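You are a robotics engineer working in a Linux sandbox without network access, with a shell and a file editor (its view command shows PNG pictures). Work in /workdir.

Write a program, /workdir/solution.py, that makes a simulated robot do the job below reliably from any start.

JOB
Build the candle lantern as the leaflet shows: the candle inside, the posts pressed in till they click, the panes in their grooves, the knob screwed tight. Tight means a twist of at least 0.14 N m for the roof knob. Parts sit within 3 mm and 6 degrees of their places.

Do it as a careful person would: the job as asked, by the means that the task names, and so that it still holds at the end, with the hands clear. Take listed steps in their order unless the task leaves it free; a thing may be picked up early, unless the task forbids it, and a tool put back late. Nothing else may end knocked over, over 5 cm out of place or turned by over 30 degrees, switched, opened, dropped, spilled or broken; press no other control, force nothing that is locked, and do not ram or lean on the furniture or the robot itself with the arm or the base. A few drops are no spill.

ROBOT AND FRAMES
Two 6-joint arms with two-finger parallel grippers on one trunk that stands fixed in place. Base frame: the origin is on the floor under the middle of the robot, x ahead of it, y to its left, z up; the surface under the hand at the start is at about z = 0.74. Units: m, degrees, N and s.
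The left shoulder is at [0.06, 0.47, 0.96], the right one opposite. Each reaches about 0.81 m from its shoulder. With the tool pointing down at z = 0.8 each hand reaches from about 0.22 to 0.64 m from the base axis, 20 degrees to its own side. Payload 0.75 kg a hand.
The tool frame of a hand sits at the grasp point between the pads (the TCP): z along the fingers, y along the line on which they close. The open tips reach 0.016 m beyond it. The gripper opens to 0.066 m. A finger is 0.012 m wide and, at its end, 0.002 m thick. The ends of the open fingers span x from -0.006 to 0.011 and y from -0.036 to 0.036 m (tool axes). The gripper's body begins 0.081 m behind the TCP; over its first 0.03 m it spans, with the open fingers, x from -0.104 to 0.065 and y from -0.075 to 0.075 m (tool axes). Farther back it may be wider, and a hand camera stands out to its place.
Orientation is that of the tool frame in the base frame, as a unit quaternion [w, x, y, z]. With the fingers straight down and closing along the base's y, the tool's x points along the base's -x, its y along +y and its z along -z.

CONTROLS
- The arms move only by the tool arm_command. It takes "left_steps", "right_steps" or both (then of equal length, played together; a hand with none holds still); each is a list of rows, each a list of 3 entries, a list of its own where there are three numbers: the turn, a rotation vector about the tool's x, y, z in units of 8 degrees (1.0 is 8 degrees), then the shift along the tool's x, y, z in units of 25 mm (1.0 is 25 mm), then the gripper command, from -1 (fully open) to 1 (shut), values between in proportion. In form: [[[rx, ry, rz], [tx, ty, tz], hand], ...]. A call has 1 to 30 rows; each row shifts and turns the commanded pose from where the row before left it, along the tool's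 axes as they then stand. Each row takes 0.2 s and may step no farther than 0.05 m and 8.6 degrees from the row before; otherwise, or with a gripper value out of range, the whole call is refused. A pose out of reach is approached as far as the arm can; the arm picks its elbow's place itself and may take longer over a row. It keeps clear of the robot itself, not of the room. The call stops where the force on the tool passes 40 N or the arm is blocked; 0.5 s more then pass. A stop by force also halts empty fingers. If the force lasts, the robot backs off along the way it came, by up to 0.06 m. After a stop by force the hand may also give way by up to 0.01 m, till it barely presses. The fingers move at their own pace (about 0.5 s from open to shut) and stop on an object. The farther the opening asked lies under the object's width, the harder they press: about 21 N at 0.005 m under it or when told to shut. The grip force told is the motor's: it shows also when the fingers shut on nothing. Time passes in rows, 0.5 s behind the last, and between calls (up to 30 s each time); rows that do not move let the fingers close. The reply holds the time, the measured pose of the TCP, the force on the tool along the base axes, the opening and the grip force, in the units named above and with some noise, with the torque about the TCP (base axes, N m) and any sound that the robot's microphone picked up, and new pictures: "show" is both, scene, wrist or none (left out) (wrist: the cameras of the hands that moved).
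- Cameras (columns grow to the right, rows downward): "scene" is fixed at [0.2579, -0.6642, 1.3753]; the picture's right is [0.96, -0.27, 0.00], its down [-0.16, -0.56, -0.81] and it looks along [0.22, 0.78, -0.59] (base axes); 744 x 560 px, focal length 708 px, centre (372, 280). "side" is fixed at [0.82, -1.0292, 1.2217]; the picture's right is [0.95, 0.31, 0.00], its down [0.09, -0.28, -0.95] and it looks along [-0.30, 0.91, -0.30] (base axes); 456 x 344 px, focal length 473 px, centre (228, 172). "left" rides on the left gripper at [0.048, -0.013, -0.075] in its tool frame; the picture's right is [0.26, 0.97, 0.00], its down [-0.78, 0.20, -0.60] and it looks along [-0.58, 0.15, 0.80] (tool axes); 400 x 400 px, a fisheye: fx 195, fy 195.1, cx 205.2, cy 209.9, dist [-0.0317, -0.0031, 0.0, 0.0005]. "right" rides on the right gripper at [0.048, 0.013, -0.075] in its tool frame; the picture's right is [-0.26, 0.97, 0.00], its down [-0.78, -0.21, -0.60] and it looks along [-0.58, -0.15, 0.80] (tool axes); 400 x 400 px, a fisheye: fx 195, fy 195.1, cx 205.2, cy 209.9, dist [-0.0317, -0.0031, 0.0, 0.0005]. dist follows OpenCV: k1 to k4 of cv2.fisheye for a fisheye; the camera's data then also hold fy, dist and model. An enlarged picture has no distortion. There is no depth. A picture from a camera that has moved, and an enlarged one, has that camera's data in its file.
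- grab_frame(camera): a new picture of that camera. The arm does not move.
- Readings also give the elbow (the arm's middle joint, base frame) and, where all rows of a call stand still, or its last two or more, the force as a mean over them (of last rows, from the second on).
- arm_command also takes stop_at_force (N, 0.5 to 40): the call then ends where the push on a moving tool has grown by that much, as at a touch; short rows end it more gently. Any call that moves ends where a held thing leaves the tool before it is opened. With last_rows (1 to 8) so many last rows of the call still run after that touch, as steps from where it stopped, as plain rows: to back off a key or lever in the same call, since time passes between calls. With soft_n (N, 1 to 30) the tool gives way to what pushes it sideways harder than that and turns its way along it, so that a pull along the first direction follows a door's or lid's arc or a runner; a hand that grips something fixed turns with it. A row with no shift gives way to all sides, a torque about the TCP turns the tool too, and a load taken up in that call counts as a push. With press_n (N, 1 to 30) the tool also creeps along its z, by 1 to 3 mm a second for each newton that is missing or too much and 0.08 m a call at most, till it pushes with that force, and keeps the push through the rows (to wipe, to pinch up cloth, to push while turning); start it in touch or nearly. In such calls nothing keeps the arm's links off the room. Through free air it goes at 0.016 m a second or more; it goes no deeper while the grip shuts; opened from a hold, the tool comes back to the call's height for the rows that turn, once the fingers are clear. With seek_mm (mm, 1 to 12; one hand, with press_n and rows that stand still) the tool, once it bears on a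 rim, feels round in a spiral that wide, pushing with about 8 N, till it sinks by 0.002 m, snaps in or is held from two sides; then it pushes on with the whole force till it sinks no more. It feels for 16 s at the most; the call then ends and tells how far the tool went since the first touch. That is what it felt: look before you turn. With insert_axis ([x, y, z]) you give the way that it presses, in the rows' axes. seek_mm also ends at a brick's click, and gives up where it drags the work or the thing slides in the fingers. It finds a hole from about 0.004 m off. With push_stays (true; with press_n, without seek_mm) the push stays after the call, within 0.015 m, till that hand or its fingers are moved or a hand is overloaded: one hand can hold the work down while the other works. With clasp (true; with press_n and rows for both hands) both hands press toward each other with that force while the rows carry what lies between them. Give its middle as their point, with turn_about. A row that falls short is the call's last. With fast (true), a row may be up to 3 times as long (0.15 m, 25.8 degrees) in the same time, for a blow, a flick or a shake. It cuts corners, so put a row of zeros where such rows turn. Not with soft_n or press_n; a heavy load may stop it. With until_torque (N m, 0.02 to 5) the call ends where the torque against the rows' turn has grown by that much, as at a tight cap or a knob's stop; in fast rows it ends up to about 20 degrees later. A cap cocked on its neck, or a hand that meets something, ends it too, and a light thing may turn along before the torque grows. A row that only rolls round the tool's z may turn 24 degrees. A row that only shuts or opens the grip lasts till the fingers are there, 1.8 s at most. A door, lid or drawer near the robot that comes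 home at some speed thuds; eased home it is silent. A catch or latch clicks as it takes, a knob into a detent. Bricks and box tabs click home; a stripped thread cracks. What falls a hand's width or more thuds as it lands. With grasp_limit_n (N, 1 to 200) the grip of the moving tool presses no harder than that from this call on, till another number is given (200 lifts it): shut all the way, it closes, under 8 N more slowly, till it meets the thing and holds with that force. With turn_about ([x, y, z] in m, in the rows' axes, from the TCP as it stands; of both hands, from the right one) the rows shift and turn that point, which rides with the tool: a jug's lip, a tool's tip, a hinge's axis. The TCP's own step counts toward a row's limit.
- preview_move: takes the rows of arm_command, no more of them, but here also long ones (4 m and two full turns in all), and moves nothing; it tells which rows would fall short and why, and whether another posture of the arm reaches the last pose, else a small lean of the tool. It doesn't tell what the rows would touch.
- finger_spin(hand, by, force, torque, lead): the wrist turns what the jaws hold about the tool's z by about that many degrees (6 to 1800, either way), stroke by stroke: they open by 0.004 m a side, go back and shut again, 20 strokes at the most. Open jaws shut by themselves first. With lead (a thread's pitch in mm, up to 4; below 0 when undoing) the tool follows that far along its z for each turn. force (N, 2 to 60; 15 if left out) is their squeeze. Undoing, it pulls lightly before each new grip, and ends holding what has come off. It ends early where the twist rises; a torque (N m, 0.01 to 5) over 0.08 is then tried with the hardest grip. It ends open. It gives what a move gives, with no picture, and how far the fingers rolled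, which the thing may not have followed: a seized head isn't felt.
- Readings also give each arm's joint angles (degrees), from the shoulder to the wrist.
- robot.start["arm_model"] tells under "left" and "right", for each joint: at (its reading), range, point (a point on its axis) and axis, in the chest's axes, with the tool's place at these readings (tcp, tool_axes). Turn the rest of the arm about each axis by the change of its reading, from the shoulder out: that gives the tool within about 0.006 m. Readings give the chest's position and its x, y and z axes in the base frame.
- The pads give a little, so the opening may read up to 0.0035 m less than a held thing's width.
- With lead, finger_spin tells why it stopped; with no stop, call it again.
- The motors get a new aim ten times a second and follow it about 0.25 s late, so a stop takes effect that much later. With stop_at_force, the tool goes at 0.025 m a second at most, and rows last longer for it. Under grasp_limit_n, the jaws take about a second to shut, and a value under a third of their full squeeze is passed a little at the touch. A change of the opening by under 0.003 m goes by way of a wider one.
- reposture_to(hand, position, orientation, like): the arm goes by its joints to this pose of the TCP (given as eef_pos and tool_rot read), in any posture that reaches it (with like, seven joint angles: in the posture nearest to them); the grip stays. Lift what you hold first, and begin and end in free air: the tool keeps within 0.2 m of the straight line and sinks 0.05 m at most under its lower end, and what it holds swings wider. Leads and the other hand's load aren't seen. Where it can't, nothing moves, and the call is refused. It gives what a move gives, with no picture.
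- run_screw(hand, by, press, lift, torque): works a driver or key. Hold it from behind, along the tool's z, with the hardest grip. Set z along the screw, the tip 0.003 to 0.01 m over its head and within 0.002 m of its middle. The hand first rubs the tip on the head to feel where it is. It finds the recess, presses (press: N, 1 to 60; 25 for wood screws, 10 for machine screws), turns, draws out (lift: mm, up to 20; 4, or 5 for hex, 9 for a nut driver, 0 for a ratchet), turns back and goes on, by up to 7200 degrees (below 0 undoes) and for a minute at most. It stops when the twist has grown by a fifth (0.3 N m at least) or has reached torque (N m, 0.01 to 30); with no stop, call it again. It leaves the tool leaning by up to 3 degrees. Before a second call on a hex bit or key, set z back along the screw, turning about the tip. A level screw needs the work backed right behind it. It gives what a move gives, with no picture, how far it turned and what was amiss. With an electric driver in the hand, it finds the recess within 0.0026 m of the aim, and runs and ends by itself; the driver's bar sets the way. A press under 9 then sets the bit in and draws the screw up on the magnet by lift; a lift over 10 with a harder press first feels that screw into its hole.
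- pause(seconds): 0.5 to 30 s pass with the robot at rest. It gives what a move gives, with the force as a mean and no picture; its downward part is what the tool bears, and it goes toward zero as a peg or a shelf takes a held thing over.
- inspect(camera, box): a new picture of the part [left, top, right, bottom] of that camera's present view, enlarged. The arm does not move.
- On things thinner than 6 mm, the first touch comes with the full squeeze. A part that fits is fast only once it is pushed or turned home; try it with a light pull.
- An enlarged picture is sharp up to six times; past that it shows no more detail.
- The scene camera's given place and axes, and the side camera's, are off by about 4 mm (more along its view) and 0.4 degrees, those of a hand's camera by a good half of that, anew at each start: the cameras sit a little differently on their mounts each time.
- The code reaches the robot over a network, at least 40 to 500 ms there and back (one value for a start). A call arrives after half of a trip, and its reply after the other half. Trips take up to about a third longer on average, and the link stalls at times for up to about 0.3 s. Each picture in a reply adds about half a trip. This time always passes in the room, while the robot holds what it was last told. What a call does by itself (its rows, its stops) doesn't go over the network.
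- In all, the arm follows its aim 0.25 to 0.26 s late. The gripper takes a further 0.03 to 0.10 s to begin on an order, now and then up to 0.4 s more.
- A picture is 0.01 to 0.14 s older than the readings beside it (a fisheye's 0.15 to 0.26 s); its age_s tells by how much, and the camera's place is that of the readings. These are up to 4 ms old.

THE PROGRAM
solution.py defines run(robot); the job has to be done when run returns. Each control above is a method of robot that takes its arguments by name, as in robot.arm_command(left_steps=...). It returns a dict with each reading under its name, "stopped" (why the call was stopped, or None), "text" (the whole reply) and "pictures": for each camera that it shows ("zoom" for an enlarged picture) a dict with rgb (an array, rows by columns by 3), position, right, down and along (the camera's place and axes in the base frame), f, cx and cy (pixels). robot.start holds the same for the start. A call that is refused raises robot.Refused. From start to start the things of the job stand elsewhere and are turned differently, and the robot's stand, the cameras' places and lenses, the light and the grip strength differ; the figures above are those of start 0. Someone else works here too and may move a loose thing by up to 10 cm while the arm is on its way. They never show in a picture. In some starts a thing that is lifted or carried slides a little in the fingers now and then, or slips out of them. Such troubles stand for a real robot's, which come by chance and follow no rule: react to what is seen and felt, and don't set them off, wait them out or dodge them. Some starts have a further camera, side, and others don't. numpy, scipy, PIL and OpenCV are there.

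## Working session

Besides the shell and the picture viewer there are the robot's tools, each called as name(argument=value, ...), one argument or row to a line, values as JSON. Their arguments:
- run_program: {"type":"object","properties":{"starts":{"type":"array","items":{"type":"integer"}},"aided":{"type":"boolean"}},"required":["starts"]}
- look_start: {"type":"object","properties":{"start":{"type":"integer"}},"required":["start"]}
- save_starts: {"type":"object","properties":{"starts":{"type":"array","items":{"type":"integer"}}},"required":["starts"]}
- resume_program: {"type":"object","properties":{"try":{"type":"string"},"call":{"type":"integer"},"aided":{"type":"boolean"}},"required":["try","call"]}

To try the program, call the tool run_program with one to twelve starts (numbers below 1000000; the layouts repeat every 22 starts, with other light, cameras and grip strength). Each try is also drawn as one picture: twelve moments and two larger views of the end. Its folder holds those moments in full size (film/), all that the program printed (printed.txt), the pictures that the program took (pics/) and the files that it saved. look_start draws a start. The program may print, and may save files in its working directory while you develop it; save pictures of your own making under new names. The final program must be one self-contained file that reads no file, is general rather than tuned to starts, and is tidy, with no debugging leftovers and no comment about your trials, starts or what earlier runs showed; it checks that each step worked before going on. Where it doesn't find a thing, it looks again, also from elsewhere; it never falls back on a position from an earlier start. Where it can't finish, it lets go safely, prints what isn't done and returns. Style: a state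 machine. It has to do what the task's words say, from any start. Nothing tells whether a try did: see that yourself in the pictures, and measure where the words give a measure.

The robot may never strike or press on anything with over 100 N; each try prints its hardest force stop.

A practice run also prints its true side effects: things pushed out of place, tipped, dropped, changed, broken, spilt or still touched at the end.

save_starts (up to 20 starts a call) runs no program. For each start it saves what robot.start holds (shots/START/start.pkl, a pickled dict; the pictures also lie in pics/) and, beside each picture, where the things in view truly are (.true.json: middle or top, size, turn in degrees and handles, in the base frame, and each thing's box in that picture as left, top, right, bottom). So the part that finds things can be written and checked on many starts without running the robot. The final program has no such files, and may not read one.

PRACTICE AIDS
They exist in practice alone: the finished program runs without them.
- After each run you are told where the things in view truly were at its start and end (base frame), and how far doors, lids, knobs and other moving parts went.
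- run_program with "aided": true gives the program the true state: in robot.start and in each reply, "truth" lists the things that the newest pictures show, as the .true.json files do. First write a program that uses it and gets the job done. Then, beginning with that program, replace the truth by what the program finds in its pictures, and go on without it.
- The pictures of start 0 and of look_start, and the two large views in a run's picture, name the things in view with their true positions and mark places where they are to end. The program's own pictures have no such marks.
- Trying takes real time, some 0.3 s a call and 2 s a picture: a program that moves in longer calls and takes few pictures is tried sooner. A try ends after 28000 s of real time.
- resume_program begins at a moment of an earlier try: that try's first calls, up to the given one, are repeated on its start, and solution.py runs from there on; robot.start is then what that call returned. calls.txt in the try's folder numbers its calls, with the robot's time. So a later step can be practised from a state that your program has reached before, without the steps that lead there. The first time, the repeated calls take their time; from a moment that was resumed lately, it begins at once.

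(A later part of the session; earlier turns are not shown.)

```bash
cd /workdir && cat src/60_plan.py
```

```text
# ---------------------------------------------------------------- grasps and paths

class Grip:
    """How a part is held and set in (mm, degrees, N).

    width: across the pads; height: of the pinch on the part; depth: of the pinch along the fingers from the TCP;
    folds: the part's symmetry about its axis; play: how much wider the fingers open; sink: how far the part slides
    into its seat, under that push; spots: where it may be pinched, the deeper the better; twists: of the pads against its faces;
    lead: how far ahead of the spot leaning fingers stand, so that their low corners lie on it.
    """

    def __init__(self, width, height, depth, folds, play, sink=0, push=0, spots=((0, 0, 0),), twists=(0,), steepest=40,
                 lead=0):
        self.width, self.height, self.depth, self.sink = width * MM, height * MM, depth * MM, sink * MM
        self.push, self.lead = push, lead * MM
        self.turns = np.arange(folds) * 2 * math.pi / folds
        self.pitches = np.arange(0, steepest + 1, 10) * DEG
        self.ways = [pose(np.array(spot) * MM, rot_z(twist * DEG)) for spot in spots for twist in twists]
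        self.opening = min(FULL_OPENING, self.width + play * MM)

    def holds(self, opening):
        return max(0.8 * MM, self.width - 4.5 * MM) < opening < self.width + 3 * MM

    def tool(self, pitch, way):
        """The tool's pose in the part's frame."""
        corner = max(0.0, self.depth - 0.009) * math.sin(pitch)
        reach = self.depth + max(0.0, pitch - 40 * DEG) * 0.015
        ahead = self.lead if pitch else 0.0
        return way @ pose((ahead, 0, self.height + corner), pointing(0, pitch)) @ pose((0, 0, -reach))


ROUND = 18
GRIPS = {
    "socket": Grip(46, 12.5, 12, ROUND, play=14, sink=RECESS_DEPTH, push=6),
    "candle": Grip(39, 37, 2, ROUND, play=18, sink=13, push=6, steepest=50),
    "post": Grip(18, 72, 2, 4, play=12, sink=TENON, push=14),
    "pane": Grip(3, 72, 2, 2, play=15, sink=POST_TOP, push=5, spots=((2, 0, 0), (11, 0, 4), (11, 0, 8), (11, 0, 12))),
    "frame": Grip(22, 7.5, 11, 4, play=14, sink=9, push=8, spots=((0, -44, 0), (0, 44, 0))),
    "roof": Grip(34, 46, 8, 4, play=18, sink=SPIGOT, push=7, twists=(0, 45)),
    "knob": Grip(26.6, 14.5, 8, ROUND, play=16, sink=9, push=4, steepest=50),
}
HANDLES = {
    "base": Grip(42.3, 20.5, 16, 4, play=12, push=6, spots=((0, -44.85, 0), (0, 44.85, 0)), lead=5),
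    "post": Grip(18, 56, 2, 4, play=12, steepest=20),
    "pane": Grip(3, 56, 6, 2, play=13),
}


class Carry:
    """A planned move of a part: the arm, the tool's pose in the part's frame, and where the part is to go."""

    def __init__(self, merit, thing, grip, arm, pitch, grasp, goal):
        self.merit, self.thing, self.grip = merit, thing, grip
        self.arm, self.pitch, self.grasp, self.goal = arm, pitch, grasp, goal


def spun(T, angle):
    return T @ pose(R=rot_z(angle))


def best_stance(arm, tools, rise, opening, obstacles, above=0.0):
    """Of the tool poses, the one with the most reach to spare and room around it, up to rise above it.

    Returns its merit, from 0 to 1, and its number, or None if none has a merit above the given one.
    """
    ranked = []
    for k, T in enumerate(tools):
        slack = min(arm.slack(T), arm.slack(lifted(T, rise)))
        if slack > 0:
            sideways = abs(arm.joints(T)[5]) / math.pi
            ranked.append((min(1.0, 0.3 + slack / (28 * DEG)) * (1 - 0.25 * sideways ** 2), k))
    best = None
    for ease, k in sorted(ranked, reverse=True):
        room = 1.0
        for height in (0.0, 0.025, 0.06):
            if ease * room > above:
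                hand = arm.hand_solids(lifted(tools[k], height), opening)
                room = min(room, (clearance(hand[:2], obstacles) + 0.001) / 0.012,
                           (min(clearance(hand[2:], obstacles), room_clearance(hand[2:])) - 0.003) / 0.016)
        if ease * room > above:
            above, best = ease * room, (ease * room, k)
    return best


def plan_carry(world, arms, thing, goals, sink=0.0, pitches=None, beside=(), drag=False):
    """The best way to take the thing to one of the goals; beside are things that the fingers may come near.

    With drag, the thing is a handle: it keeps its turn, and what it stands in comes along.
    """
    grip = (HANDLES if drag else GRIPS)[thing.kind]
    here = world.solids([thing, *beside])
    there = world.solids([*world.members(thing.root), *beside]) if drag else here
    best = None
    for pitch in grip.pitches if pitches is None else pitches:
        for arm in arms:
            for way in grip.ways:
                liking = (1 - 0.5 * pitch - 10 * way[0, 3]) * (1 - 30 * way[2, 3]) * 0.75 ** thing.failures.count((arm, pitch))
                tool = grip.tool(pitch, way)
                grasps = [spun(np.eye(4), angle) @ tool for angle in grip.turns]
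                for choice in np.arange(len(grasps)).reshape((-1, 1) if drag else (1, -1)):
                    floor = (best.merit if best else 0.03) / liking
                    take = best_stance(arm, [thing.T @ grasps[k] for k in choice], 0.03, grip.opening, here, floor)
                    if take is None:
                        continue
                    ends = [spun(goal, angle) for goal in goals for angle in grip.turns[choice]]
                    leave = best_stance(arm, [end @ tool for end in ends], sink + 0.02, grip.opening, there, floor)
                    if leave is not None:
                        k = choice[take[1]]
                        best = Carry(min(take[0], leave[0]) * liking, thing, grip, arm, pitch, grasps[k],
                                     spun(ends[leave[1]], -grip.turns[k]))
    return best


def within_reach(arm, T):
    """T, drawn toward the shoulder as far as the arm needs."""
    for _ in range(60):
        q = arm.joints(T)
        if q[2] > JOINT_LOW[2] and q[1] < JOINT_HIGH[1]:
            break
        T = shifted(T, unit((arm.shoulder[:3, 3] - T[:3, 3]) * (1, 1, 0)) * 0.004)
    return T


def plan_path(world, arm, goal, pace):
    """Joint angles that lead up, over and down to goal, no higher than the things in the way demand."""
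    start = arm.tool
    held = [thing for thing in world.things if thing.root.parent is arm]
    obstacles = world.solids(held)

    def room(T):
        bodies = arm.hand_solids(T, arm.asked if not held else arm.opening)
        bodies += [(thing.shape, T @ inv(start) @ thing.T) for thing in held]
        return min(clearance(bodies, obstacles), room_clearance(bodies))

    ample = 0.048 if held and arm.held.kind in ("candle", "post", "pane") else 0.03
    needed = min(ample, 0.9 * max(room(start), 0.01), 0.9 * max(room(goal), 0.01))
    best = None
    for height in np.arange(min(start[2, 3], goal[2, 3]), 1.13, 0.025):
        up, down = (within_reach(arm, lifted(T, max(0.0, height - T[2, 3]))) for T in (start, goal))
        first, last = arm.joints(up), arm.joints(down)
        count = 1 + int(max(norm(up[:3, 3] - down[:3, 3]) / pace, np.abs(last - first).max() / (4 * pace)))
        shares = (1 - np.cos(np.linspace(0, math.pi, count + 3)[1:])) / 4 + np.linspace(0, 0.5, count + 3)[1:]
        over = [first + (last - first) * share for share in shares]
        spare = 1.0
        for q, share in zip(over, shares):
            far = min(share, 1 - share) * norm(up[:3, 3] - down[:3, 3])
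            spare = min(spare, room(arm.tool_at(q)) - min(ample, needed + 0.3 * far))
            if spare < (best[0] if best else -1.0):
                break
        else:
            best = (spare, arm.line(start, up, pace) + over + arm.line(down, goal, 0.6 * pace))
            if spare >= 0:
                break
    return best[1] if best else arm.line(start, goal, 0.6 * pace)


# ---------------------------------------------------------------- laying out the work

SHOULDERS = np.array([[0.06, 0.47], [0.06, -0.47]])
UPRIGHT_REACH = 0.551
RACK_SHIFT, RACK_TURN = 0.037, 21 * DEG
ASIDE_COSTS = {"socket": 1.0, "candle": 1.2, "knob": 0.7, "frame": 2.2, "roof": 3.5}
HAUL_COST, BARRED = 1.3, 100.0


class Haul:
    """A way (x, y, yaw) on which to drag a thing over the table, and the parts that stand on it."""

    def __init__(self, thing, way, blockers, cost):
        self.thing, self.way, self.blockers, self.cost = thing, way, blockers, cost
        self.stays = np.allclose(way[0], way[-1])
        self.goal = on_table(way[-1])
        self.carry = None


def footprint(thing):
    return apply(thing.T, np.vstack([thing.shape.points[::4], thing.shape.corners]))[:, :2]


def gaps(places, shape, thing):
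    if np.linalg.norm(places[..., :2] - thing.T[:2, 3], axis=-1).min() > shape.radius + thing.shape.radius + 0.04:
        return np.full(places.shape[:-1], 0.04)
    return box_distances(places, shape, footprint(thing)).min(-1)


def edge_spare(world, places, shape):
    """How far the shape at each place keeps from the table's near edge."""
    hx, hy, _ = shape.corners.max(0)
    return places[..., 0] - hx * np.abs(np.cos(places[..., 2])) - hy * np.abs(np.sin(places[..., 2])) - world.edge


def wrist_distance(centres, yaws):
    """How far from the left shoulder the wrist is when a pane that stands so is held with a fair lean."""
    lean = 0.085 * np.stack([np.cos(yaws), np.sin(yaws)], axis=-1)
    return np.minimum(*(np.linalg.norm(centres + side * lean - SHOULDERS[0], axis=-1) for side in (-1, 1)))


def reach_cost(spare, ample):
    return np.maximum(ample - spare, 0) / 0.016 + np.maximum(0.004 - spare, 0) / 0.002


def site_costs(world, places, leeway=0.0):
    """How hard it is for the arms to build with the base at each place."""
    xy, yaw = places[..., :2], places[..., 2]
    left, right = (np.linalg.norm(xy - shoulder, axis=-1) for shoulder in SHOULDERS)
    spare = [UPRIGHT_REACH - np.minimum(left, right), 0.695 - right, edge_spare(world, places, SHAPES["base"]) + 0.024]
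    for a in yaw + np.arange(4).reshape(-1, *[1] * yaw.ndim) * math.pi / 2:
        spare.append(0.57 - wrist_distance(xy + POST_SPAN * MM * np.stack([np.sin(a), -np.cos(a)], axis=-1), a))
    return reach_cost(np.min(spare, axis=0) + leeway, 0.028) + 3.0 * (left > UPRIGHT_REACH + leeway)


def ranked_hauls(world, thing, ends, bows, costs, room):
    """The cheapest hauls along bowed ways to those ends. The first end is where the thing stands."""
    start = place_of(thing.T)
    share = np.linspace(0, 1, 9)[:, None, None]
    across = (ends - start)[:, [1, 0, 2]] * (1, -1, 0) * bows[:, None]
    ways = (start + (ends - start) * share + across * 4 * share * (1 - share)).transpose(1, 0, 2)
    moves = np.arange(len(ends)) > 0
    costs = costs + moves * (HAUL_COST + np.abs(bows) + 3 * np.linalg.norm((ends - start) * (1, 1, 0.1), axis=1))
    costs += BARRED * (moves & (np.linalg.norm((ends - start) * (1, 1, 0.09), axis=1) < 0.016))
    blocked = {}
    for other in world.roots():
        if other is not thing:
            near = gaps(ways, thing.shape, other)
            blocked[other] = moves & ((near.min(1) < np.minimum(0.012, near[:, 0] - 0.002)) | (near[:, -1] < room))
            costs += np.where(blocked[other], ASIDE_COSTS.get(other.kind, BARRED),
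                              moves * np.maximum(2.2 * room - near[:, -1], 0) * 15)
    return [Haul(thing, ways[k], [other for other in blocked if blocked[other][k]], costs[k])
            for k in np.argsort(costs)[:30] if k == 0 or costs[k] < BARRED]


def base_hauls(world):
    """Ways to sites where the left hand can stand upright over the lantern and both hands reach it."""
    base = world.one("base")
    start = place_of(base.T)
    grid = np.array(np.meshgrid(np.arange(0.31, 0.48, 0.01), np.arange(-0.09, 0.16, 0.01),
                                start[2] + np.arange(-45, 46, 15) * DEG, np.arange(-0.3, 0.31, 0.15))).reshape(4, -1).T
    grid = grid[site_costs(world, grid[:, :3]) % 3.0 < 1.0]
    grid = np.vstack([np.r_[start, 0], grid[site_costs(world, grid[:, :3]) < 4.0]])
    costs = site_costs(world, grid[:, :3], leeway=0.007 * (np.arange(len(grid)) == 0))
    return ranked_hauls(world, base, grid[:, :3], grid[:, 3], costs, 0.017)


def rack_ends(world, rack, shifts, turns):
    """Where the rack stands, and places that it may take: those so shifted and turned from its home."""
    start, home = place_of(rack.T), place_of(rack.home)
    ends = np.array([(x, y, turn_) for x, y in shifts for turn_ in turns]) + home
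    ends[:, 2] = start[2] + wrap(ends[:, 2] - start[2])
    return np.vstack([start, ends[edge_spare(world, ends, rack.shape) > -0.012]]), home


def pane_rack_hauls(world):
    """Ways that bring the farthest pane in the rack within the left arm's reach."""
    rack = world.one("pane rack")
    steps = np.arange(-0.036, 0.037, 0.006)
    ends, home = rack_ends(world, rack, [(x, y) for x in steps for y in steps if math.hypot(x, y) < RACK_SHIFT],
                           np.linspace(-RACK_TURN, RACK_TURN, 15))
    across = np.stack([-np.sin(ends[:, 2]), np.cos(ends[:, 2])], axis=-1)
    spare = np.min([np.ones(len(ends))] + [0.592 - wrist_distance(ends[:, :2] + across * pane.local[1, 3], ends[:, 2])
                                           for pane in world.children(rack)], axis=0)
    strays = np.square(np.c_[ends[:, :2] - home[:2], wrap(ends[:, 2] - home[2])] / (RACK_SHIFT, RACK_SHIFT, RACK_TURN))
    costs = reach_cost(spare, 0.024) + 0.3 * strays.sum(1)
    return ranked_hauls(world, rack, ends, np.zeros(len(ends)), costs, 0.005)


def post_rack_hauls(world):
    """Shifts of the post rack, ranked by how well they make room for the base and the pane rack."""
    rack, base = world.one("post rack"), world.one("base")
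    if apart(rack.T, rack.home) > RACK_SHIFT / 2:
        return []
    shifts = [RACK_SHIFT * np.array([math.cos(a), math.sin(a)]) for a in np.arange(12) * math.pi / 6]
    ends, _ = rack_ends(world, rack, shifts, [0.0])
    hauls = ranked_hauls(world, rack, ends, np.zeros(len(ends)), np.zeros(len(ends)), 0.008)
    before, least = (rack.T, base.T), math.inf
    for haul in hauls:
        if haul.cost + HAUL_COST < least:
            rack.put(haul.goal)
            site = base_hauls(world)[0]
            base.put(site.goal)
            haul.cost += site.cost + pane_rack_hauls(world)[0].cost
            least = min(least, haul.cost)
            rack.put(before[0])
            base.put(before[1])
        else:
            haul.cost = math.inf
    return sorted(hauls, key=lambda haul: haul.cost)


def plan_haul(world, arms, hauls):
    """The first of the hauls for which a hand finds a good hold; None if staying is better."""
    for haul in hauls:
        if haul.stays:
            break
        thing = haul.thing
        carries = [plan_carry(world, arms, handle, [haul.goal @ inv(thing.T) @ handle.T], beside=haul.blockers, drag=True)
                   for handle in ([thing] if thing.kind == "base" else world.children(thing))]
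        haul.carry = max(filter(None, carries), key=lambda carry: carry.merit, default=None)
        if haul.carry and haul.carry.merit > 0.15:
            return haul
    return None


def free_spots(world, thing, kept=None):
    """Poses on bare table with finger room for the thing, off the way of a haul that is to be kept free."""
    half = thing.shape.corners[:, :2].max()
    places = np.array(np.meshgrid(np.arange(world.edge + 0.012 + half, 0.64, 0.02), np.arange(half - 0.26, 0.45, 0.02),
                                  [yaw_of(thing.T)])).reshape(3, -1).T
    others = [other for other in world.roots() if other is not thing]
    free = np.all([gaps(places, thing.shape, other) > 0.02 for other in others], axis=0)
    ways = [(other.shape, place_of(other.T)[None]) for other in others]
    for shape, way in ways + ([(kept.thing.shape, kept.way)] if kept else []):
        free &= box_distances(way, shape, places).min(0) > half + 0.03
    return [on_table(place) for place in places[free]]


def plan_relay(world, arms, thing, spots):
    """A carry to one of the spots, the earlier in the list the better."""
    best = None
    for arm in arms:
        near = [T for T in spots if apart(T, arm.shoulder) < 0.68]
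        for first in range(0, min(len(near), 60), 6):
            carry = plan_carry(world, [arm], thing, near[first:first + 6])
            if carry and (best is None or carry.merit > best.merit + 0.05):
                best = carry
            if carry and carry.merit > 0.5 - first / 60:
                break
    return best


def awkwardness(arms, T, site, room):
    """How far a spot lies out of easy reach, too near to the table's edge, or within that room round the lantern's site."""
    far = min(apart(T, arm.shoulder) for arm in arms)
    return max(0.0, far - 0.56) + max(0.0, room - apart(T, site)) + max(0.0, 0.29 - T[0, 3])


def plan_aside(world, arms, thing, kept):
    """A carry out of the way of a haul, to a free spot nearby from which the thing can be taken again later."""
    site = kept.goal if kept.thing.kind == "base" else world.one("base").T
    room = 0.0 if thing.kind in ("socket", "candle") else 0.18
    spots = sorted(free_spots(world, thing, kept), key=lambda T: apart(T, thing.T) + 3 * awkwardness(arms, T, site, room))
    return plan_relay(world, arms, thing, spots)


def plan_handover(world, arms, thing, taker):
    """A carry to a free spot where the taker gets a better hold of the thing."""
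    base = world.one("base")
    spots = sorted((T for T in free_spots(world, thing) if apart(T, thing.T) > 0.03),
                   key=lambda T: apart(T, thing.T) + 3 * max(0.0, 0.17 - apart(T, base.T)))
    for reach in (0.56, 0.67):
        carry = plan_relay(world, arms, thing, [T for T in spots if 0.25 < apart(T, taker.shoulder) < reach])
        if carry:
            return carry
    return None


def plan_righting(world, arms, thing):
    """A carry that turns a toppled part about the line of the pads and lets it go where it will come to stand.

    One that stands on its head is laid on its side first; one that lies awkwardly is first laid down elsewhere.
    """
    grip, obstacles, site, tilt = GRIPS[thing.kind], world.solids([thing]), world.one("base").T, thing.shape.tilt
    pinch, rest = apply(thing.shape.stance, (0, 0, grip.height)), math.pi / 2 * (tilt > 2)
    spots = sorted(free_spots(world, thing), key=lambda T: apart(T, thing.T) + 3 * awkwardness(arms, T, site, 0.17))
    best = Carry(0.01, thing, grip, None, None, None, None)
    for (left, liking), arm, lean, roll in itertools.product(
            ((rest, 1.0), (rest + 10 * DEG, 0.9), (rest + 20 * DEG, 0.6), (tilt, 0.1)),
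            arms, np.arange(-40, 51, 10) * DEG, (0, math.pi)):
        grasp = pose(pinch, pointing(0, -lean) @ rot_z(roll)) @ pose((0, 0, -max(grip.depth + 0.002, 0.020 - pinch[2])))
        take = abs(tilt - lean - left) < 52 * DEG and best_stance(arm, [thing.T @ grasp], 0.03, grip.opening, obstacles)
        stance = SHAPES[thing.kind].toppled(left).stance @ inv(thing.shape.stance)
        near = [T for T in spots if take and (left < 0.5 or 0.3 < apart(T, arm.shoulder) < 0.5)]
        for first in range(0, len(near), 20):
            share = liking * (1 - first / 300) * 0.75 ** thing.failures.count((arm, lean))
            ends = [upright(*T[:3, 3], arm.heading_to(T[:3, 3]) + way * DEG) @ stance
                    for T in near[first:first + 20:2] for way in (0, -25, 25, -50, 50)]
            if take[0] * share <= best.merit:
                break
            leave = best_stance(arm, [end @ grasp for end in ends], 0.02, grip.opening, obstacles, best.merit / share)
            if leave:
                best = Carry(min(take[0], leave[0]) * share, thing, grip, arm, lean, grasp, ends[leave[1]])
    return best if best.arm else None
```

```bash
cd /workdir && grep -nE "^(==|  plan|  drag|[a-z_]+: |   #|END)" runs/043_start87/log.txt | cut -c1-220 | head -90
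```

```text
38:== state 48 decide t=151.4 cpu=112
42:== state 55 decide t=195.0 cpu=113
48:== state 61 decide t=204.8 cpu=115
50:  plan frame table 0.99 right [407.0 -107.4 758.5] yaw 97.1 lean [0. 0.] -> [317.5 -178.4 758.5] yaw 0.0 lean [0. 0.]
67:== state 80 decide t=244.3 cpu=117
69:  plan candle table 0.86 left [327.1 40.9 779.0] yaw -58.6 lean [ 5.2 -8.5] -> [325.4 199.6 779.0] yaw 21.4 lean [9.3 3.6]
87:== state 99 decide t=285.1 cpu=120
89:  plan socket table 0.94 left [419.5 130.9 764.5] yaw 116.6 lean [0. 0.] -> [489.3 383.3 764.5] yaw 90.0 lean [0. 0.]
109:== state 117 decide t=322.8 cpu=124
111:  drag base [-249.1994  146.2332    0.    ] merit 0.38 right [-3.0 44.9 37.9] yaw 0.0 lean [28.6  0. ]
137:  dragged, off [  92.6795 -111.6467   -2.9949]
138:drag: the base did not follow
139:== state 149 recover t=372.4 cpu=126
148:== state 169 decide t=415.8 cpu=127
150:  drag base [-104.2671  102.3492   15.    ] merit 0.81 right [-0.5 44.9 37.9] yaw 0.0 lean [19.6  0. ]
162:  dragged, off [ 66.9226 -92.7166 -12.5113]
163:drag: the base did not follow
164:== state 187 recover t=442.6 cpu=129
173:== state 208 decide t=493.9 cpu=130
175:  drag base [-68.1904  93.1971  15.    ] merit 0.81 right [-0.5 44.9 37.9] yaw 0.0 lean [19.6  0. ]
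185:   #222 arm_command: stopped in row 4 (right hand): the arm was blocked; the commanded pose is now the measured one
186:drag: the right arm stopped in row 4 (right hand): the arm was blocked; the commanded pose is now the measured one
187:== state 222 recover t=517.7 cpu=132
196:== state 242 decide t=558.6 cpu=133
198:  drag base [-66.0381  84.4833  15.    ] merit 0.81 right [-0.5 44.9 37.9] yaw 0.0 lean [19.6  0. ]
208:   #256 arm_command: stopped in row 4 (right hand): the arm was blocked; the commanded pose is now the measured one
209:drag: the right arm stopped in row 4 (right hand): the arm was blocked; the commanded pose is now the measured one
210:== state 256 recover t=582.9 cpu=134
219:== state 277 decide t=629.5 cpu=135
221:  plan socket seat 0.75 left [489.8 384.9 764.8] yaw -68.5 lean [  7.2 -18.2] -> [433.2 -22.5 784.8] yaw -47.0 lean [ 13.4 -14.3]
248:== state 305 decide t=681.0 cpu=138
250:  plan candle seat 0.76 left [327.4 200.1 778.9] yaw 21.3 lean [18.3  7.1] -> [435.2 -24.4 801.9] yaw -47.1 lean [ 13.3 -14.4]
272:release: the candle does not sit right
273:== state 325 recover t=719.8 cpu=138
281:== state 344 decide t=760.8 cpu=139
283:  plan post seat 0.4 left [398.2 314.2 833.5] yaw -116.0 lean [-16.1 -33.1] -> [463.7 -79.9 837.5] yaw -17.1 lean [ 35.2 -10.8]
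303:   #366 arm_command: heard: snap
308:== state 370 decide t=816.8 cpu=140
310:  plan post seat 0.67 left [371.3 259.7 833.9] yaw -116.0 lean [ -8.6 -17.6] -> [491.3 4.1 837.9] yaw -17.5 lean [18.7 -5.9]
333:   #393 arm_command: heard: snap
338:== state 397 decide t=868.0 cpu=141
340:  plan post seat 0.74 left [450.4 288.3 833.9] yaw -115.5 lean [ -8.4 -17.7] -> [380.5 -53.6 837.9] yaw -16.7 lean [18.8 -5.6]
363:   #420 arm_command: heard: snap
368:== state 424 decide t=919.6 cpu=142
370:  plan post seat 0.99 left [421.6 234.0 834.0] yaw 0.0 lean [0. 0.] -> [406.0 31.9 838.0] yaw 153.4 lean [0. 0.]
396:   #450 arm_command: heard: snap
401:== state 454 decide t=968.8 cpu=143
403:  drag pane rack [-11.9407   0.1574  17.9971] merit 0.6 left [0.0 0.0 62.0] yaw 0.0 lean [0. 0.]
415:  dragged, off [ 1.3871 -1.3059 -2.284 ]
416:== state 469 decide t=992.5 cpu=143
418:  plan pane seat 0.42 left [517.1 252.1 831.9] yaw -82.4 lean [  2.6 -19.4] -> [456.2 16.2 849.9] yaw -17.7 lean [18.7 -6. ]
447:== state 499 decide t=1039.1 cpu=145
449:  plan pane seat 0.35 left [556.9 257.4 831.9] yaw -82.3 lean [  2.6 -19.4] -> [389.7 -19.5 849.9] yaw -108.3 lean [ -6.1 -18.6]
483:== state 534 decide t=1095.5 cpu=146
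484:decide: no way found to go on with the pane
485:== state 534 recover t=1095.5 cpu=147
492:== state 553 decide t=1137.0 cpu=148
493:decide: no way found to go on with the pane
494:== state 553 recover t=1137.0 cpu=148
501:== state 574 decide t=1189.5 cpu=149
502:decide: no way found to go on with the pane
503:== state 574 recover t=1189.5 cpu=149
510:== state 594 decide t=1230.8 cpu=150
511:decide: no way found to go on with the pane
512:== state 594 recover t=1230.8 cpu=151
519:== state 614 decide t=1276.6 cpu=151
520:decide: no way found to go on with the pane
521:== state 614 recover t=1276.6 cpu=152
528:== state 634 decide t=1319.1 cpu=153
529:decide: no way found to go on with the pane
530:== state 634 recover t=1319.1 cpu=153
537:== state 653 decide t=1360.4 cpu=154
538:decide: no way found to go on with the pane
543:END filled 8 calls 658 t 1373.8 cpu 154
```

View /workdir/runs/043_start87/film.png

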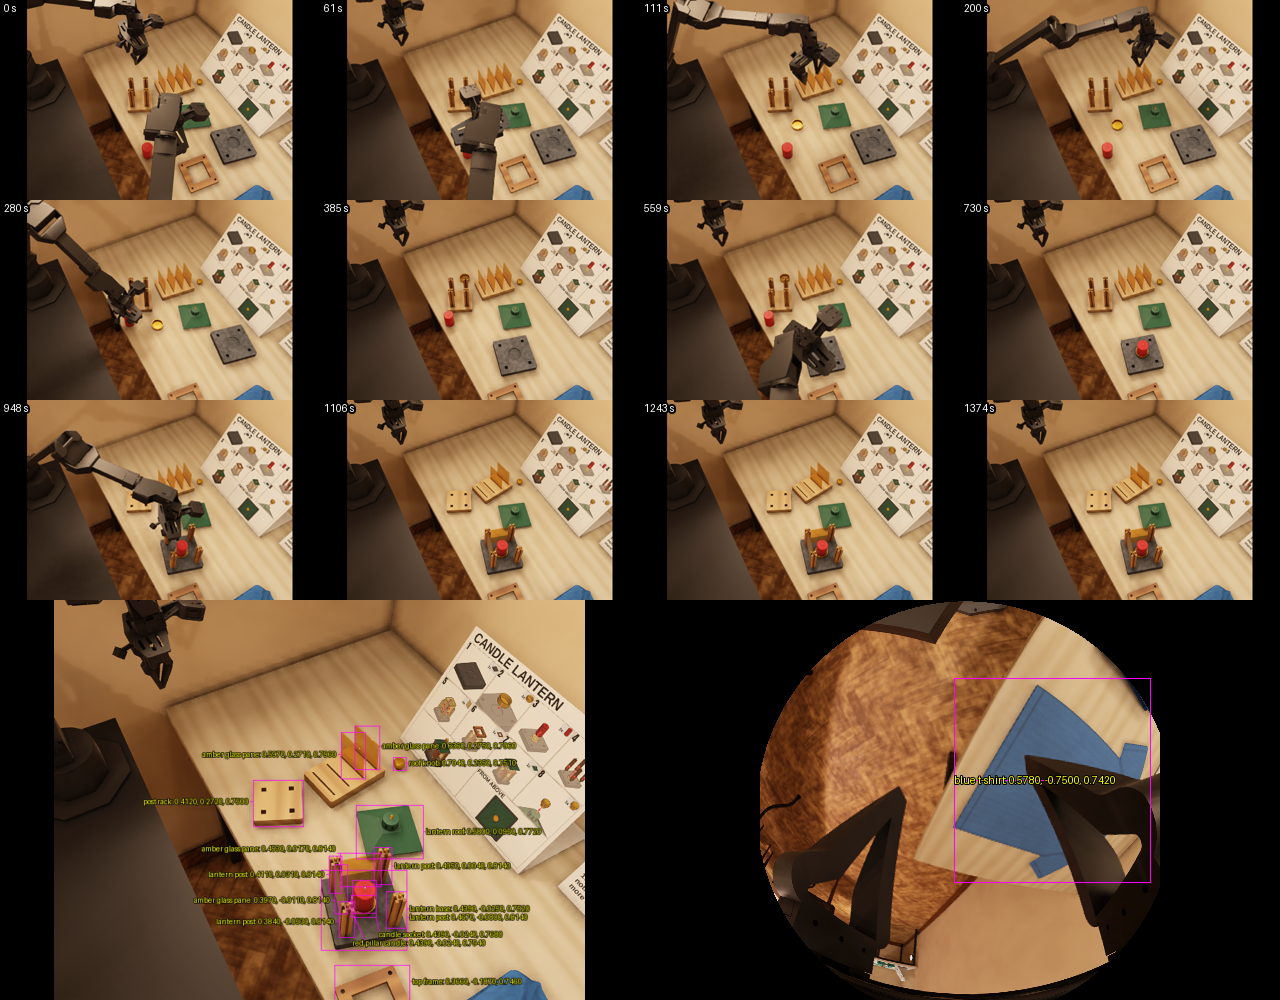

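```bash
cd /workdir && sed -n 109,220p runs/043_start87/log.txt | cut -c1-230
```

```text
== state 117 decide t=322.8 cpu=124
-- drag #117 t=322.8
  drag base [-249.1994  146.2332    0.    ] merit 0.38 right [-3.0 44.9 37.9] yaw 0.0 lean [28.6  0. ]
  track base 1.0 0.77 215 [-0.65  1.98 -0.37] [-0.    0.    0.15]
  other roof 0.65 176
  other pane rack 0.43 96
    settle 2 [-0.6 -0.4 -0.8] [ 31. -16.  34.  26.  51. -63.] [ 0.03  0.35  0.53  0.21 -0.09 -0.04] [-1.1 -0.4  0.4]
  pinch base miss [ 0.  -0.1 -0.7] opening 42.0
    haul 0 [-6.3  2.7 -0. ] dz 0.3 [0. 0. 0.] 6 [22.  12.   0.5] 42.2
    haul 1 [-9.   7.1 -0. ] dz 0.8 [-1.8  0.7  0. ] 6.0 [21.2  9.6  0.9] 42.2
    haul 2 [-13.   10.1  -0. ] dz 0.6 [-4.3  2.7  0. ] 6.6 [20.7  8.5  0.2] 41.9
    haul 3 [-13.5  12.7  -0. ] dz 0.6 [-7.9  5.6  0. ] 6.8 [20.3  5.6  3.3] 41.9
    haul 4 [-14.5  14.6  -0. ] dz 0.7 [-11.7   9.1   0. ] 7.1 [21.2  3.4  2.3] 41.9
    haul 5 [-5.9  7.  -0. ] dz 0.5 [-15.3  12.8   0. ] 7.5 [11.4 -0.4  6.3] 41.9
    haul 6 [-6.7  7.2 -0. ] dz 0.3 [-15.1  13.1   0. ] 7.6 [19.5  3.7  4.7] 41.9
    haul 7 [-9.7 10.1 -0. ] dz 0.6 [-14.9  13.3   0. ] 7.6 [19.5  3.4  4.7] 41.9
    haul 8 [-8.9 10.2 -0. ] dz 0.1 [-14.7  13.5   0. ] 7.8 [18.3  2.6  5. ] 41.9
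    haul 9 [-11.7  12.3  -0. ] dz 0.5 [-14.5  13.8   0. ] 7.8 [19.7  1.8  5.1] 41.9
    haul 10 [-15.3  14.9  -0. ] dz 0.5 [-14.4  13.9   0. ] 7.8 [18.5  0.8  5. ] 41.9
    haul 11 [-16.9  17.   -0. ] dz 0.4 [-14.4  13.9   0. ] 7.8 [14.8 -2.9  4.8] 41.9
    haul 12 [-17.5  17.5  -0. ] dz 0.5 [-14.3  14.    0. ] 7.8 [15.  -4.4  5.8] 41.9
    haul 13 [-18.7  17.5  -0. ] dz 0.4 [-14.3  14.    0. ] 7.8 [14.3 -0.3  2.5] 41.9
    haul 14 [-20.2  19.3  -0. ] dz 0.6 [-14.3  13.9   0. ] 7.8 [14.1 -6.   8.3] 42.1
    haul 15 [-19.3  18.   -0. ] dz 0.8 [-14.4  13.9   0. ] 7.9 [10.7 -7.1 10.3] 42.1
    haul 16 [-20.2  18.3  -0. ] dz 0.6 [-14.4  13.8   0. ] 8.4 [11.7 -7.1 10.1] 42.1
    haul 17 [-24.6  21.9  -0. ] dz 0.4 [-14.6  13.7   0. ] 8.7 [  9.5 -10.5  14.7] 42.2
    haul 18 [-32.4  28.8  -0. ] dz 0.2 [-14.7  13.6   0. ] 8.7 [  2.  -20.4  18.5] 42.2
  track base 0.98 0.8 206 [-0.67  0.24 -0.26] [-0.01 -0.    0.55]
  dragged, off [  92.6795 -111.6467   -2.9949]
drag: the base did not follow
== state 149 recover t=372.4 cpu=126
  review base 0.71 1684 [-0.21 -1.72  0.09] [-0.   -0.02 -0.15]
  review frame 0.69 822 [-0.85 -0.89 -0.08] [-0.01 -0.    0.02]
  review roof 0.66 2269 [ 0.01 -0.09 -0.21] [-0.01  0.01  0.06]
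  review post rack 0.63 3125 [-0.1  -0.1   0.14] [-0.03  0.02  0.02]
  review pane rack 0.59 1552 [-0.14  0.05  0.36] [-0.02 -0.01  0.06]
  review candle 0.74 263 [0.55 0.13 0.02] [-0.    0.   -0.01]
  review socket 0.53 450 [ 0.15 -0.77  0.07] [ 0.    0.01 -9.01]
  review knob 0.5 583 [-0.99  0.88 -0.09] [ 0. -0.  0.]
== state 169 decide t=415.8 cpu=127
-- drag #169 t=415.8
  drag base [-104.2671  102.3492   15.    ] merit 0.81 right [-0.5 44.9 37.9] yaw 0.0 lean [19.6  0. ]
  track base 1.0 0.79 223 [-0.17  1.73 -0.05] [ 0.01 -0.01  0.09]
  pinch base miss [-1.  -1.3 -0.6] opening 42.1
    haul 0 [-8.   2.8 -0. ] dz 0.2 [0. 0. 0.] 6 [12.1 10.2 -2. ] 42.2
    haul 1 [-14.2   7.2  -0. ] dz 0.4 [-2.2  0.8  0. ] 6.0 [16.6 10.9 -1.8] 42.2
    haul 2 [-17.9  12.1  -0. ] dz 0.2 [-6.2  2.8  0. ] 6.0 [16.3  7.7  0.3] 42.2
    haul 3 [-20.4  15.1  -0. ] dz 0.2 [-11.2   6.2   0. ] 6.0 [12.8  0.8  4.4] 42.2
    haul 4 [-19.3  14.9  -0. ] dz 0.3 [-16.9  10.4   0. ] 6.0 [14.2  2.7 -1.9] 42.3
    haul 5 [-20.3  15.1  -0. ] dz 0.6 [-16.8  10.9   0. ] 6.0 [ 9.9 -6.9 11.8] 42.3
    haul 6 [-27.7  20.4  -0. ] dz 0.4 [-16.6  11.2   0. ] 6.1 [  6.5 -14.6  14.2] 42.0
    haul 7 [-33.6  25.1  -0. ] dz 0.3 [-16.4  11.4   0. ] 6.1 [  5.8 -17.8  12.7] 42.0
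  track base 1.0 0.77 213 [-0.41 -0.92  0.11] [-0.02  0.   -0.35]
  dragged, off [ 66.9226 -92.7166 -12.5113]
drag: the base did not follow
== state 187 recover t=442.6 cpu=129
  review base 0.69 1541 [-0.14 -1.35  0.22] [-0.01 -0.03 -0.08]
  review frame 0.63 1157 [-0.22  0.57  0.04] [0.01 0.   0.05]
  review roof 0.66 1975 [0.01 0.26 0.04] [-0.01  0.   -0.02]
  review post rack 0.58 3355 [0.21 0.04 0.01] [ 0.01 -0.01  0.15]
  review pane rack 0.55 866 [0.18 0.01 0.03] [-0.   -0.02  0.05]
  review candle 0.7 554 [-0.27  0.19  0.13] [ 0.   -0.01  0.31]
  review socket 0.59 439 [-1.2   0.41  0.12] [ 0.    0.   -6.78]
  review knob 0.57 233 [-0.57 -0.04 -0.01] [ 0.  0. -0.]
== state 208 decide t=493.9 cpu=130
-- drag #208 t=493.9
  drag base [-68.1904  93.1971  15.    ] merit 0.81 right [-0.5 44.9 37.9] yaw 0.0 lean [19.6  0. ]
  track base 1.0 0.78 222 [-0.07  0.95 -0.05] [-0.01  0.01  0.13]
    settle 2 [-0.6 -1.3 -1.2] [ 50. -37.  73.  14.  34. -41.] [-0.08  0.51 -0.35 -0.2   0.71  0.21] [ 4.1  4.5 -1.1]
    settle 3 [-0.5 -1.  -1. ] [ 50. -37.  73.  13.  34. -41.] [-0.05  0.47 -0.42 -0.26  0.66  0.15] [ 1.8  2.  -1.2]
  pinch base miss [-1.3 -0.2 -0.5] opening 42.0
    haul 0 [-5.6  7.2  0. ] dz -0.1 [0. 0. 0.] 6 [ -6.2 -11.5  11. ] 42.0
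    haul 1 [-12.2  13.9   0. ] dz -0.1 [-1.6  2.   0. ] 6.0 [ -9.  -17.6  15.9] 42.0
    haul 2 [-18.8  20.9  -0. ] dz 0.0 [-5.   5.9  0. ] 6.0 [ -9.3 -22.6  17.3] 42.0
    haul 3 [-24.8  21.2  -0. ] dz 0.9 [-10.2  11.8   0. ] 6.0 [ -3.5 -22.7  16. ] 42.2
    haul 4 [-30.1  23.3  -0. ] dz 1.7 [-13.9  14.3   0. ] 6.9 [  1.1 -21.3  16. ] 42.2
   #222 arm_command: stopped in row 4 (right hand): the arm was blocked; the commanded pose is now the measured one
drag: the right arm stopped in row 4 (right hand): the arm was blocked; the commanded pose is now the measured one
== state 222 recover t=517.7 cpu=132
  review base 0.68 1760 [-9.34 -1.32  0.31] [-0.    0.02 -3.54]
  review frame 0.68 1150 [-0.37 -0.06  0.5 ] [ 0.01 -0.   -0.15]
  review roof 0.66 2001 [-0.73 -0.15 -0.11] [ 0.01 -0.   -0.08]
  review post rack 0.62 3074 [-1.38 -0.11  0.61] [-0.09 -0.01 -0.2 ]
  review pane rack 0.55 1472 [-0.46  0.13 -0.08] [ 0.03 -0.03  0.1 ]
  review candle 0.72 524 [-0.61 -0.17  0.27] [ 0.   -0.   -0.37]
  review socket 0.54 431 [-0.   -0.12  0.07] [ 0.01  0.   -6.72]
  review knob 0.48 408 [ 0.54  0.11 -0.1 ] [-0. -0. -0.]
== state 242 decide t=558.6 cpu=133
-- drag #242 t=558.6
  drag base [-66.0381  84.4833  15.    ] merit 0.81 right [-0.5 44.9 37.9] yaw 0.0 lean [19.6  0. ]
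  track base 1.0 0.79 220 [ 0.26  1.45 -0.07] [-0.    0.01  0.11]
    settle 2 [-0.5  0.9  2.9] [ 51. -38.  71.  11.  38. -36.] [-0.07  0.41  0.13 -0.21 -0.15 -0.55] [ 6.6  7.3 -2.7]
    settle 2 [ 0.6  0.1 -1.4] [ 51. -36.  71.  12.  35. -38.] [-0.06  0.13  0.31 -0.15 -0.21 -0.67] [ 0.   1.1 -0.1]
  pinch base miss [-0.9 -0.2 -0.7] opening 42.3
    haul 0 [-5.1  5.7  0. ] dz -0.0 [0. 0. 0.] 6 [-10.2 -13.9  14. ] 42.3
    haul 1 [-11.6  12.1   0. ] dz -0.0 [-1.4  1.6  0. ] 6.0 [-11.9 -21.8  19. ] 42.3
    haul 2 [-17.9  17.9  -0. ] dz 0.0 [-4.7  5.   0. ] 6.0 [ -9.7 -23.8  18.3] 42.3
    haul 3 [-24.3  19.9  -0. ] dz 0.4 [-9.7 10.   0. ] 6.0 [ -4.4 -22.9  17.5] 42.3
    haul 4 [-29.8  20.4  -0. ] dz 1.3 [-14.5  13.7   0. ] 6.0 [  1.1 -22.5  15.6] 42.2
   #256 arm_command: stopped in row 4 (right hand): the arm was blocked; the commanded pose is now the measured one
drag: the right arm stopped in row 4 (right hand): the arm was blocked; the commanded pose is now the measured one
== state 256 recover t=582.9 cpu=134
  review base 0.71 1273 [-4.   -2.31 -0.2 ] [-0.   -0.   -3.16]
  review frame 0.67 829 [ 0.42 -0.1  -0.14] [ 0.    0.02 -0.03]
  review roof 0.66 1997 [ 0.9   0.06 -0.15] [0.   0.   0.16]
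  review post rack 0.59 3324 [ 1.44  0.13 -0.02] [ 0.01 -0.02  0.08]
  review pane rack 0.57 944 [ 0.38 -0.17 -0.02] [-0.   -0.02 -0.09]
  review candle 0.73 308 [ 1.25  0.1  -0.02] [ 0.   -0.   -0.01]
  review socket 0.71 421 [0.26 0.16 0.07] [-0.    0.01 -2.98]
  review knob 0.53 458 [-0.49 -0.05 -0.03] [ 0.  0. -0.]
== state 277 decide t=629.5 cpu=135
-- fetch #277 t=629.5
```

```bash
cd /workdir && cat src/40_arm.py
```

```text
# ---------------------------------------------------------------- the arms

UPPER_ARM, FOREARM, WRIST = 0.30594, 0.3, 0.1998
TOOL_AXES = np.array([[0, 0, 1.0], [0, 1, 0], [-1, 0, 0]])
JOINT_LOW = np.array([-150, -150, 16, -110, 14, -170]) * DEG
JOINT_HIGH = np.array([150, -9.2, 150, 110, 122, 170]) * DEG
STIFFNESS = np.array([4.0, 5.0, 4.5, 2.0, 2.8, 1.0]) / DEG
FULL_OPENING = 0.066


class Trouble(Exception):
    """A step did not go as planned; the state machine looks again and decides anew."""


def forward(q):
    """The tool's pose from the shoulder."""
    upper = rot_z(q[0]) @ rot_y(q[1])
    lower = upper @ rot_y(q[2])
    hand = lower @ rot_x(q[3]) @ rot_y(q[4]) @ rot_x(q[5])
    return pose(UPPER_ARM * upper[:, 0] + FOREARM * lower[:, 0] + WRIST * hand[:, 0], hand @ TOOL_AXES)


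def backward(T):
    """The elbow-up joint angles for a tool pose from the shoulder; the elbow is straight where it is too far."""
    x, y, z = T[:3, 3] - WRIST * T[:3, 2]
    bend = (x * x + y * y + z * z - UPPER_ARM ** 2 - FOREARM ** 2) / (2 * UPPER_ARM * FOREARM)
    elbow = math.acos(min(1.0, max(-1.0, bend)))
    swing = math.atan2(y, x)
    lift = -math.atan2(z, math.hypot(x, y)) - math.atan2(FOREARM * math.sin(elbow), UPPER_ARM + FOREARM * math.cos(elbow))
    M = (rot_z(swing) @ rot_y(lift + elbow)).T @ T[:3, :3] @ TOOL_AXES.T
    return np.array([swing, lift, elbow, math.atan2(M[1, 0], -M[2, 0]), math.acos(min(1.0, max(-1.0, M[0, 0]))),
                     math.atan2(M[0, 1], M[0, 2])])


def pointing(heading, pitch=0.0):
    """The tool's axes with the fingers down, leaning by pitch toward heading and closing across it."""
    return rot_z(heading) @ rot_y(-pitch) @ np.diag([-1.0, 1, -1])


def levers(q):
    """How the tool shifts and turns along its own axes for a turn of each joint."""
    here = forward(q)
    return np.stack([gap(here, forward(q + d)) for d in np.eye(6) * 1e-6], axis=1) / 1e-6


class Friction:
    """Learns where the joints come to rest: at their aim plus sag, short of it by drag in the way they came."""

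    REVERSAL = np.array([0.08, 0.1, 0.15, 0.12, 0.15, 0.12]) * DEG
    DRIFT = np.r_[0.2, 0.4, 0.4, 0.4, 0.4, 0.4, 0.02, 0.08, 0.04, 0.02, 0.02, 0.02] * DEG
    SCATTER = np.r_[[0.5 * MM] * 3, [0.17 * DEG] * 3]

    def __init__(self):
        self.sag = np.array([0, 0.65, 0, 0, 0, 0]) * DEG
        self.drag = np.array([0.14, 0.78, 0.36, 0.2, 0.25, 0.15]) * DEG
        self.doubt = np.diag((2 * self.DRIFT) ** 2)

    def forget(self, share):
        self.doubt += np.diag(self.DRIFT ** 2) * min(share, 1.0)

    def learn(self, q, miss, ways):
        back = np.linalg.inv(levers(q))
        noise = back @ np.diag(self.SCATTER ** 2) @ back.T + np.diag((0.4 * self.REVERSAL) ** 2)
        H = np.hstack([np.eye(6), -np.diag(ways)])
        gain = self.doubt @ H.T @ np.linalg.inv(H @ self.doubt @ H.T + noise)
        step = gain @ miss
        self.sag = self.sag + step[:6]
        self.drag = np.clip(self.drag + step[6:], 0, 1.5 * DEG)
        self.doubt = self.doubt - gain @ H @ self.doubt


class Arm:
    """Moves one arm in true poses. Its flaws are the offsets of its joints, its root and its camera."""

    spread = np.r_[[3 * DEG] * 6, [3 * MM] * 3, [0.2 * DEG] * 3, [2.5 * MM] * 3, [0.3 * DEG] * 3]
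    jitter = np.r_[[0.25 * MM] * 3, [0.07 * DEG] * 3]

    def __init__(self, robot, name):
        self.robot, self.name = robot, name
        self.side = 1 if name == "left" else -1
        self.shoulder = pose((0.06, 0.47 * self.side, 0.96))
        self.flaws = np.zeros(len(self.spread))
        self.held = self.grasped = None
        self.asked = FULL_OPENING
        self.snaps, self.adrift = 0, False
        self._read(robot.start)
        self.mount = inv(self.shoulder @ forward(self.q)) @ View(robot.start["pictures"][name]).T
        self.friction = Friction()
        self.aim = self.shoulder @ forward(self.q - self.friction.sag)

    def _read(self, reply):
        w, x, y, z = reply[self.name + "_tool_rot"]
        read = pose(reply[self.name + "_eef_pos"], Rotation.from_quat([x, y, z, w]).as_matrix())
        self.q = backward(inv(self.shoulder) @ read)
        self.opening = reply[self.name + "_gripper_width"]
        self.force = np.array(reply[self.name + "_contact_force"])
        self.twist = float(np.dot(reply[self.name + "_torque"], -self.tool[:3, 2]))
        self.snaps += "snap" in reply.get("text", "")

    def tool_at(self, q, flaws=None):
        flaws = self.flaws if flaws is None else flaws
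        return nudged(self.shoulder, flaws[6:12]) @ forward(q + flaws[:6])

    def camera_at(self, q, flaws=None):
        flaws = self.flaws if flaws is None else flaws
        return nudged(self.tool_at(q, flaws) @ self.mount, flaws[12:])

    @property
    def tool(self):
        return self.tool_at(self.q)

    def joints(self, T):
        return backward(inv(nudged(self.shoulder, self.flaws[6:12])) @ T) - self.flaws[:6]

    def slack(self, T):
        """How far the joint nearest to its limit is from it, in radians; below zero out of reach."""
        q = self.joints(T)
        return float(min((q - JOINT_LOW).min(), (JOINT_HIGH - q).min()))

    def heading_to(self, point):
        return math.atan2(point[1] - self.shoulder[1, 3], point[0] - self.shoulder[0, 3])

    # -- commands

    def _row(self, step):
        grip = float(np.clip(1 - 2 * self.asked / FULL_OPENING, -1, 1))
        return [(step[3:] / (8 * DEG)).tolist(), (step[:3] / (25 * MM)).tolist(), grip]

    def _send(self, rows, options):
        """Plays the rows. True if they ended early at the torque that the options ask for."""
        size = math.ceil(len(rows) / math.ceil(len(rows) / 30))
        for first in range(0, len(rows), size):
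            try:
                reply = self.robot.arm_command(**{self.name + "_steps": rows[first:first + size]}, **options)
            except self.robot.Refused as refusal:
                self.aim = self.shoulder @ forward(self.q)
                raise Trouble(f"the {self.name} arm refused: {refusal}") from refusal
            self._read(reply)
            self.adrift |= "out of reach" in reply["text"]
            if reply["stopped"]:
                self.aim, self.adrift = self.shoulder @ forward(self.q), False
                if "until_torque" in options and "torque" in reply["stopped"]:
                    return True
                raise Trouble(f"the {self.name} arm {reply['stopped']}")
        return False

    def _aim_at(self, path, options):
        """Aims at the joint angles of the path, one row for each, more where a step is too long."""
        rows = []
        for q in path:
            goal = self.shoulder @ forward(q - self.friction.sag)
            step = gap(self.aim, goal)
            for left in range(max(1, math.ceil(max(norm(step[:3]) / 0.048, norm(step[3:]) / (8.3 * DEG)))), 0, -1):
                step = gap(self.aim, goal) / left
                rows.append(self._row(step))
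                self.aim = nudged(self.aim, step)
        self._send(rows, options)

    def _bend(self, q, force):
        """How much farther the soft joints must aim for the tool to push with that force."""
        return levers(q)[:3].T @ self.tool_at(q)[:3, :3].T @ force / STIFFNESS

    def follow(self, path, free=True, push=None, pull=None, **options):
        """Follows a path of joint angles, each aimed at beyond its friction.

        In free air the miss at its end teaches the friction, or else where the aim lies, if a row has fallen short.
        push is a force that builds up at the end of the path; pull is one that is kept up all the way.
        """
        friction, ways, aims = self.friction, np.zeros(6), []
        for before, q in zip([self.q] + path, path):
            ways = np.clip(ways + (q - before) / friction.REVERSAL, -1, 1)
            aims.append(q + friction.drag * ways)
        friction.forget(0.004 + np.abs(path[-1] - self.q).max() / (40 * DEG))
        if pull is not None:
            aims = [aim + self._bend(path[-1], pull) for aim in aims + aims[-1:]]
        elif push is not None:
            count = 2 + int(norm(push) / 2)
            aims += [aims[-1] + self._bend(path[-1], push) * min(1.0, k / count) for k in range(1, count + 3)]
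        else:
            aims += aims[-1:] * 2 + path[-1:]
        self._aim_at(aims, options)
        if free and self.adrift:
            self.aim, self.adrift = self.shoulder @ forward(self.q - friction.sag), False
            friction.forget(1.0)
        elif free:
            friction.learn(self.q, self.q - path[-1], ways)

    def haul(self, way, press):
        """Drags what the fingers pinch along tool poses, pulling the harder the more it lags. Gives the last lag."""
        pull = np.zeros(3)
        for k, T in enumerate(way + way[-1:] * 4):
            self.follow(self.line(self.tool, T, 0.02), free=False, pull=pull - press * UP)
            lag = (T[:3, 3] - self.tool[:3, 3]) * (1, 1, 0)
            print("    haul", k, (lag * 1000).round(1), "dz %.1f" % ((self.tool[2, 3] - T[2, 3]) * 1000), pull.round(1), round(press, 1), self.force, round(self.opening * 1000, 1))  #D
            if norm(lag) > 0.04 or (k >= len(way) - 1 and norm(lag) < 0.0045):
                break
            press = min(12.0, press + 2000 * max(0.0, self.tool[2, 3] - T[2, 3] - 0.5 * MM))
            pull = pull + 280 * lag
            pull *= min(1.0, 20 / max(norm(pull), 1e-9))
        return norm(lag)

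    def roll(self, angle, step, rests=0, **options):
        """Turns the last joint alone. True if a torque that the options ask for has ended the turn."""
        count = max(1, math.ceil(abs(angle) / step))
        self.aim = self.aim @ pose(R=rot_z(angle))
        rows = [self._row(np.r_[np.zeros(5), angle / count])] * count + [self._row(np.zeros(6))] * rests
        return self._send(rows, options)

    def relax(self):
        """Stops pushing."""
        self._aim_at([self.q] * 2, {})

    def grip(self, opening, **options):
        self.asked = min(opening, FULL_OPENING)
        self._send([self._row(np.zeros(6))] * 3, options)

    def line(self, start, end, pace):
        """Joint angles along a straight line, so many metres to the row."""
        step = gap(start, end)
        count = max(1, math.ceil(max(norm(step[:3]) / pace, norm(step[3:]) / (4 * pace))))
        return [self.joints(nudged(start, step * k / count)) for k in range(1, count + 1)]

    def glide(self, T, pace=0.01, **how):
        self.follow(self.line(self.tool, T, pace), **how)

    def settle(self, T, within, height, point=(0, 0, 0), tries=6):
        """Comes to rest at T in free air, with that point of the tool's frame so near to its place."""
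        for attempt in range(tries + 1):
            miss = apply(T, point) - apply(self.tool, point)
            if attempt >= 2: print("    settle", attempt, (miss * 1000).round(1), (self.q / DEG).round(), (self.friction.sag / DEG).round(2), self.force)  #D
            if (norm(miss[:2]) < within and abs(miss[2]) < height and norm(gap(self.tool, T)[3:]) < 0.8 * DEG
                    or attempt == tries or attempt >= 3 and norm(miss) > 7 * MM):
                return miss
            self.glide(T, 0.008)

    # -- pictures

    def hand_solids(self, T, opening):
        fingers = [(FINGERS[side], T @ pose((0, side * opening / 2, 0))) for side in (-1, 1)]
        return fingers + [(PALM, T), (LENSES[self.side], T)]

    def solids(self, q):
        """The upper arm, the forearm and the hand at those joint angles."""
        upper = self.shoulder @ pose(R=rot_z(q[0]) @ rot_y(q[1]))
        return [(LINK, upper), (LINK, upper @ pose((UPPER_ARM, 0, 0), rot_y(q[2]))),
                *self.hand_solids(self.tool_at(q), self.opening)]

    def _placed(self, data):
        view = View(data)
        view.owner, view.q = self, backward(inv(self.shoulder) @ view.T @ inv(self.mount))
        view.T = self.camera_at(view.q)
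        view.blockers = self.hand_solids(self.tool_at(view.q), self.opening)[:3]
        return view

    def look(self):
        return self._placed(self.robot.grab_frame(camera=self.name)["pictures"][self.name])

    def zoom(self, view, points):
        """An enlarged picture round those points of the view."""
        return self._placed(self.robot.inspect(camera=self.name, box=view.box(points))["pictures"]["zoom"])


class Watcher:
    """A camera that is fixed in the room. Its flaws are the error of its given pose."""

    spread = np.r_[4 * MM, 4 * MM, 8 * MM, [0.4 * DEG] * 3]
    jitter = np.r_[[0.05 * MM] * 3, [0.005 * DEG] * 3]

    def __init__(self, robot, name, arms):
        self.robot, self.name, self.arms = robot, name, arms
        self.flaws = np.zeros(6)

    def camera_at(self, given, flaws=None):
        return nudged(given, self.flaws if flaws is None else flaws)

    def _placed(self, data):
        view = View(data)
        view.owner, view.q = self, view.T
        view.T = self.camera_at(view.q)
        view.blockers = [body for arm in self.arms for body in arm.solids(arm.q)]
        return view

    def look(self):
        return self._placed(self.robot.grab_frame(camera=self.name)["pictures"][self.name])

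    def zoom(self, view, points):
        return self._placed(self.robot.inspect(camera=self.name, box=view.box(points))["pictures"]["zoom"])
```

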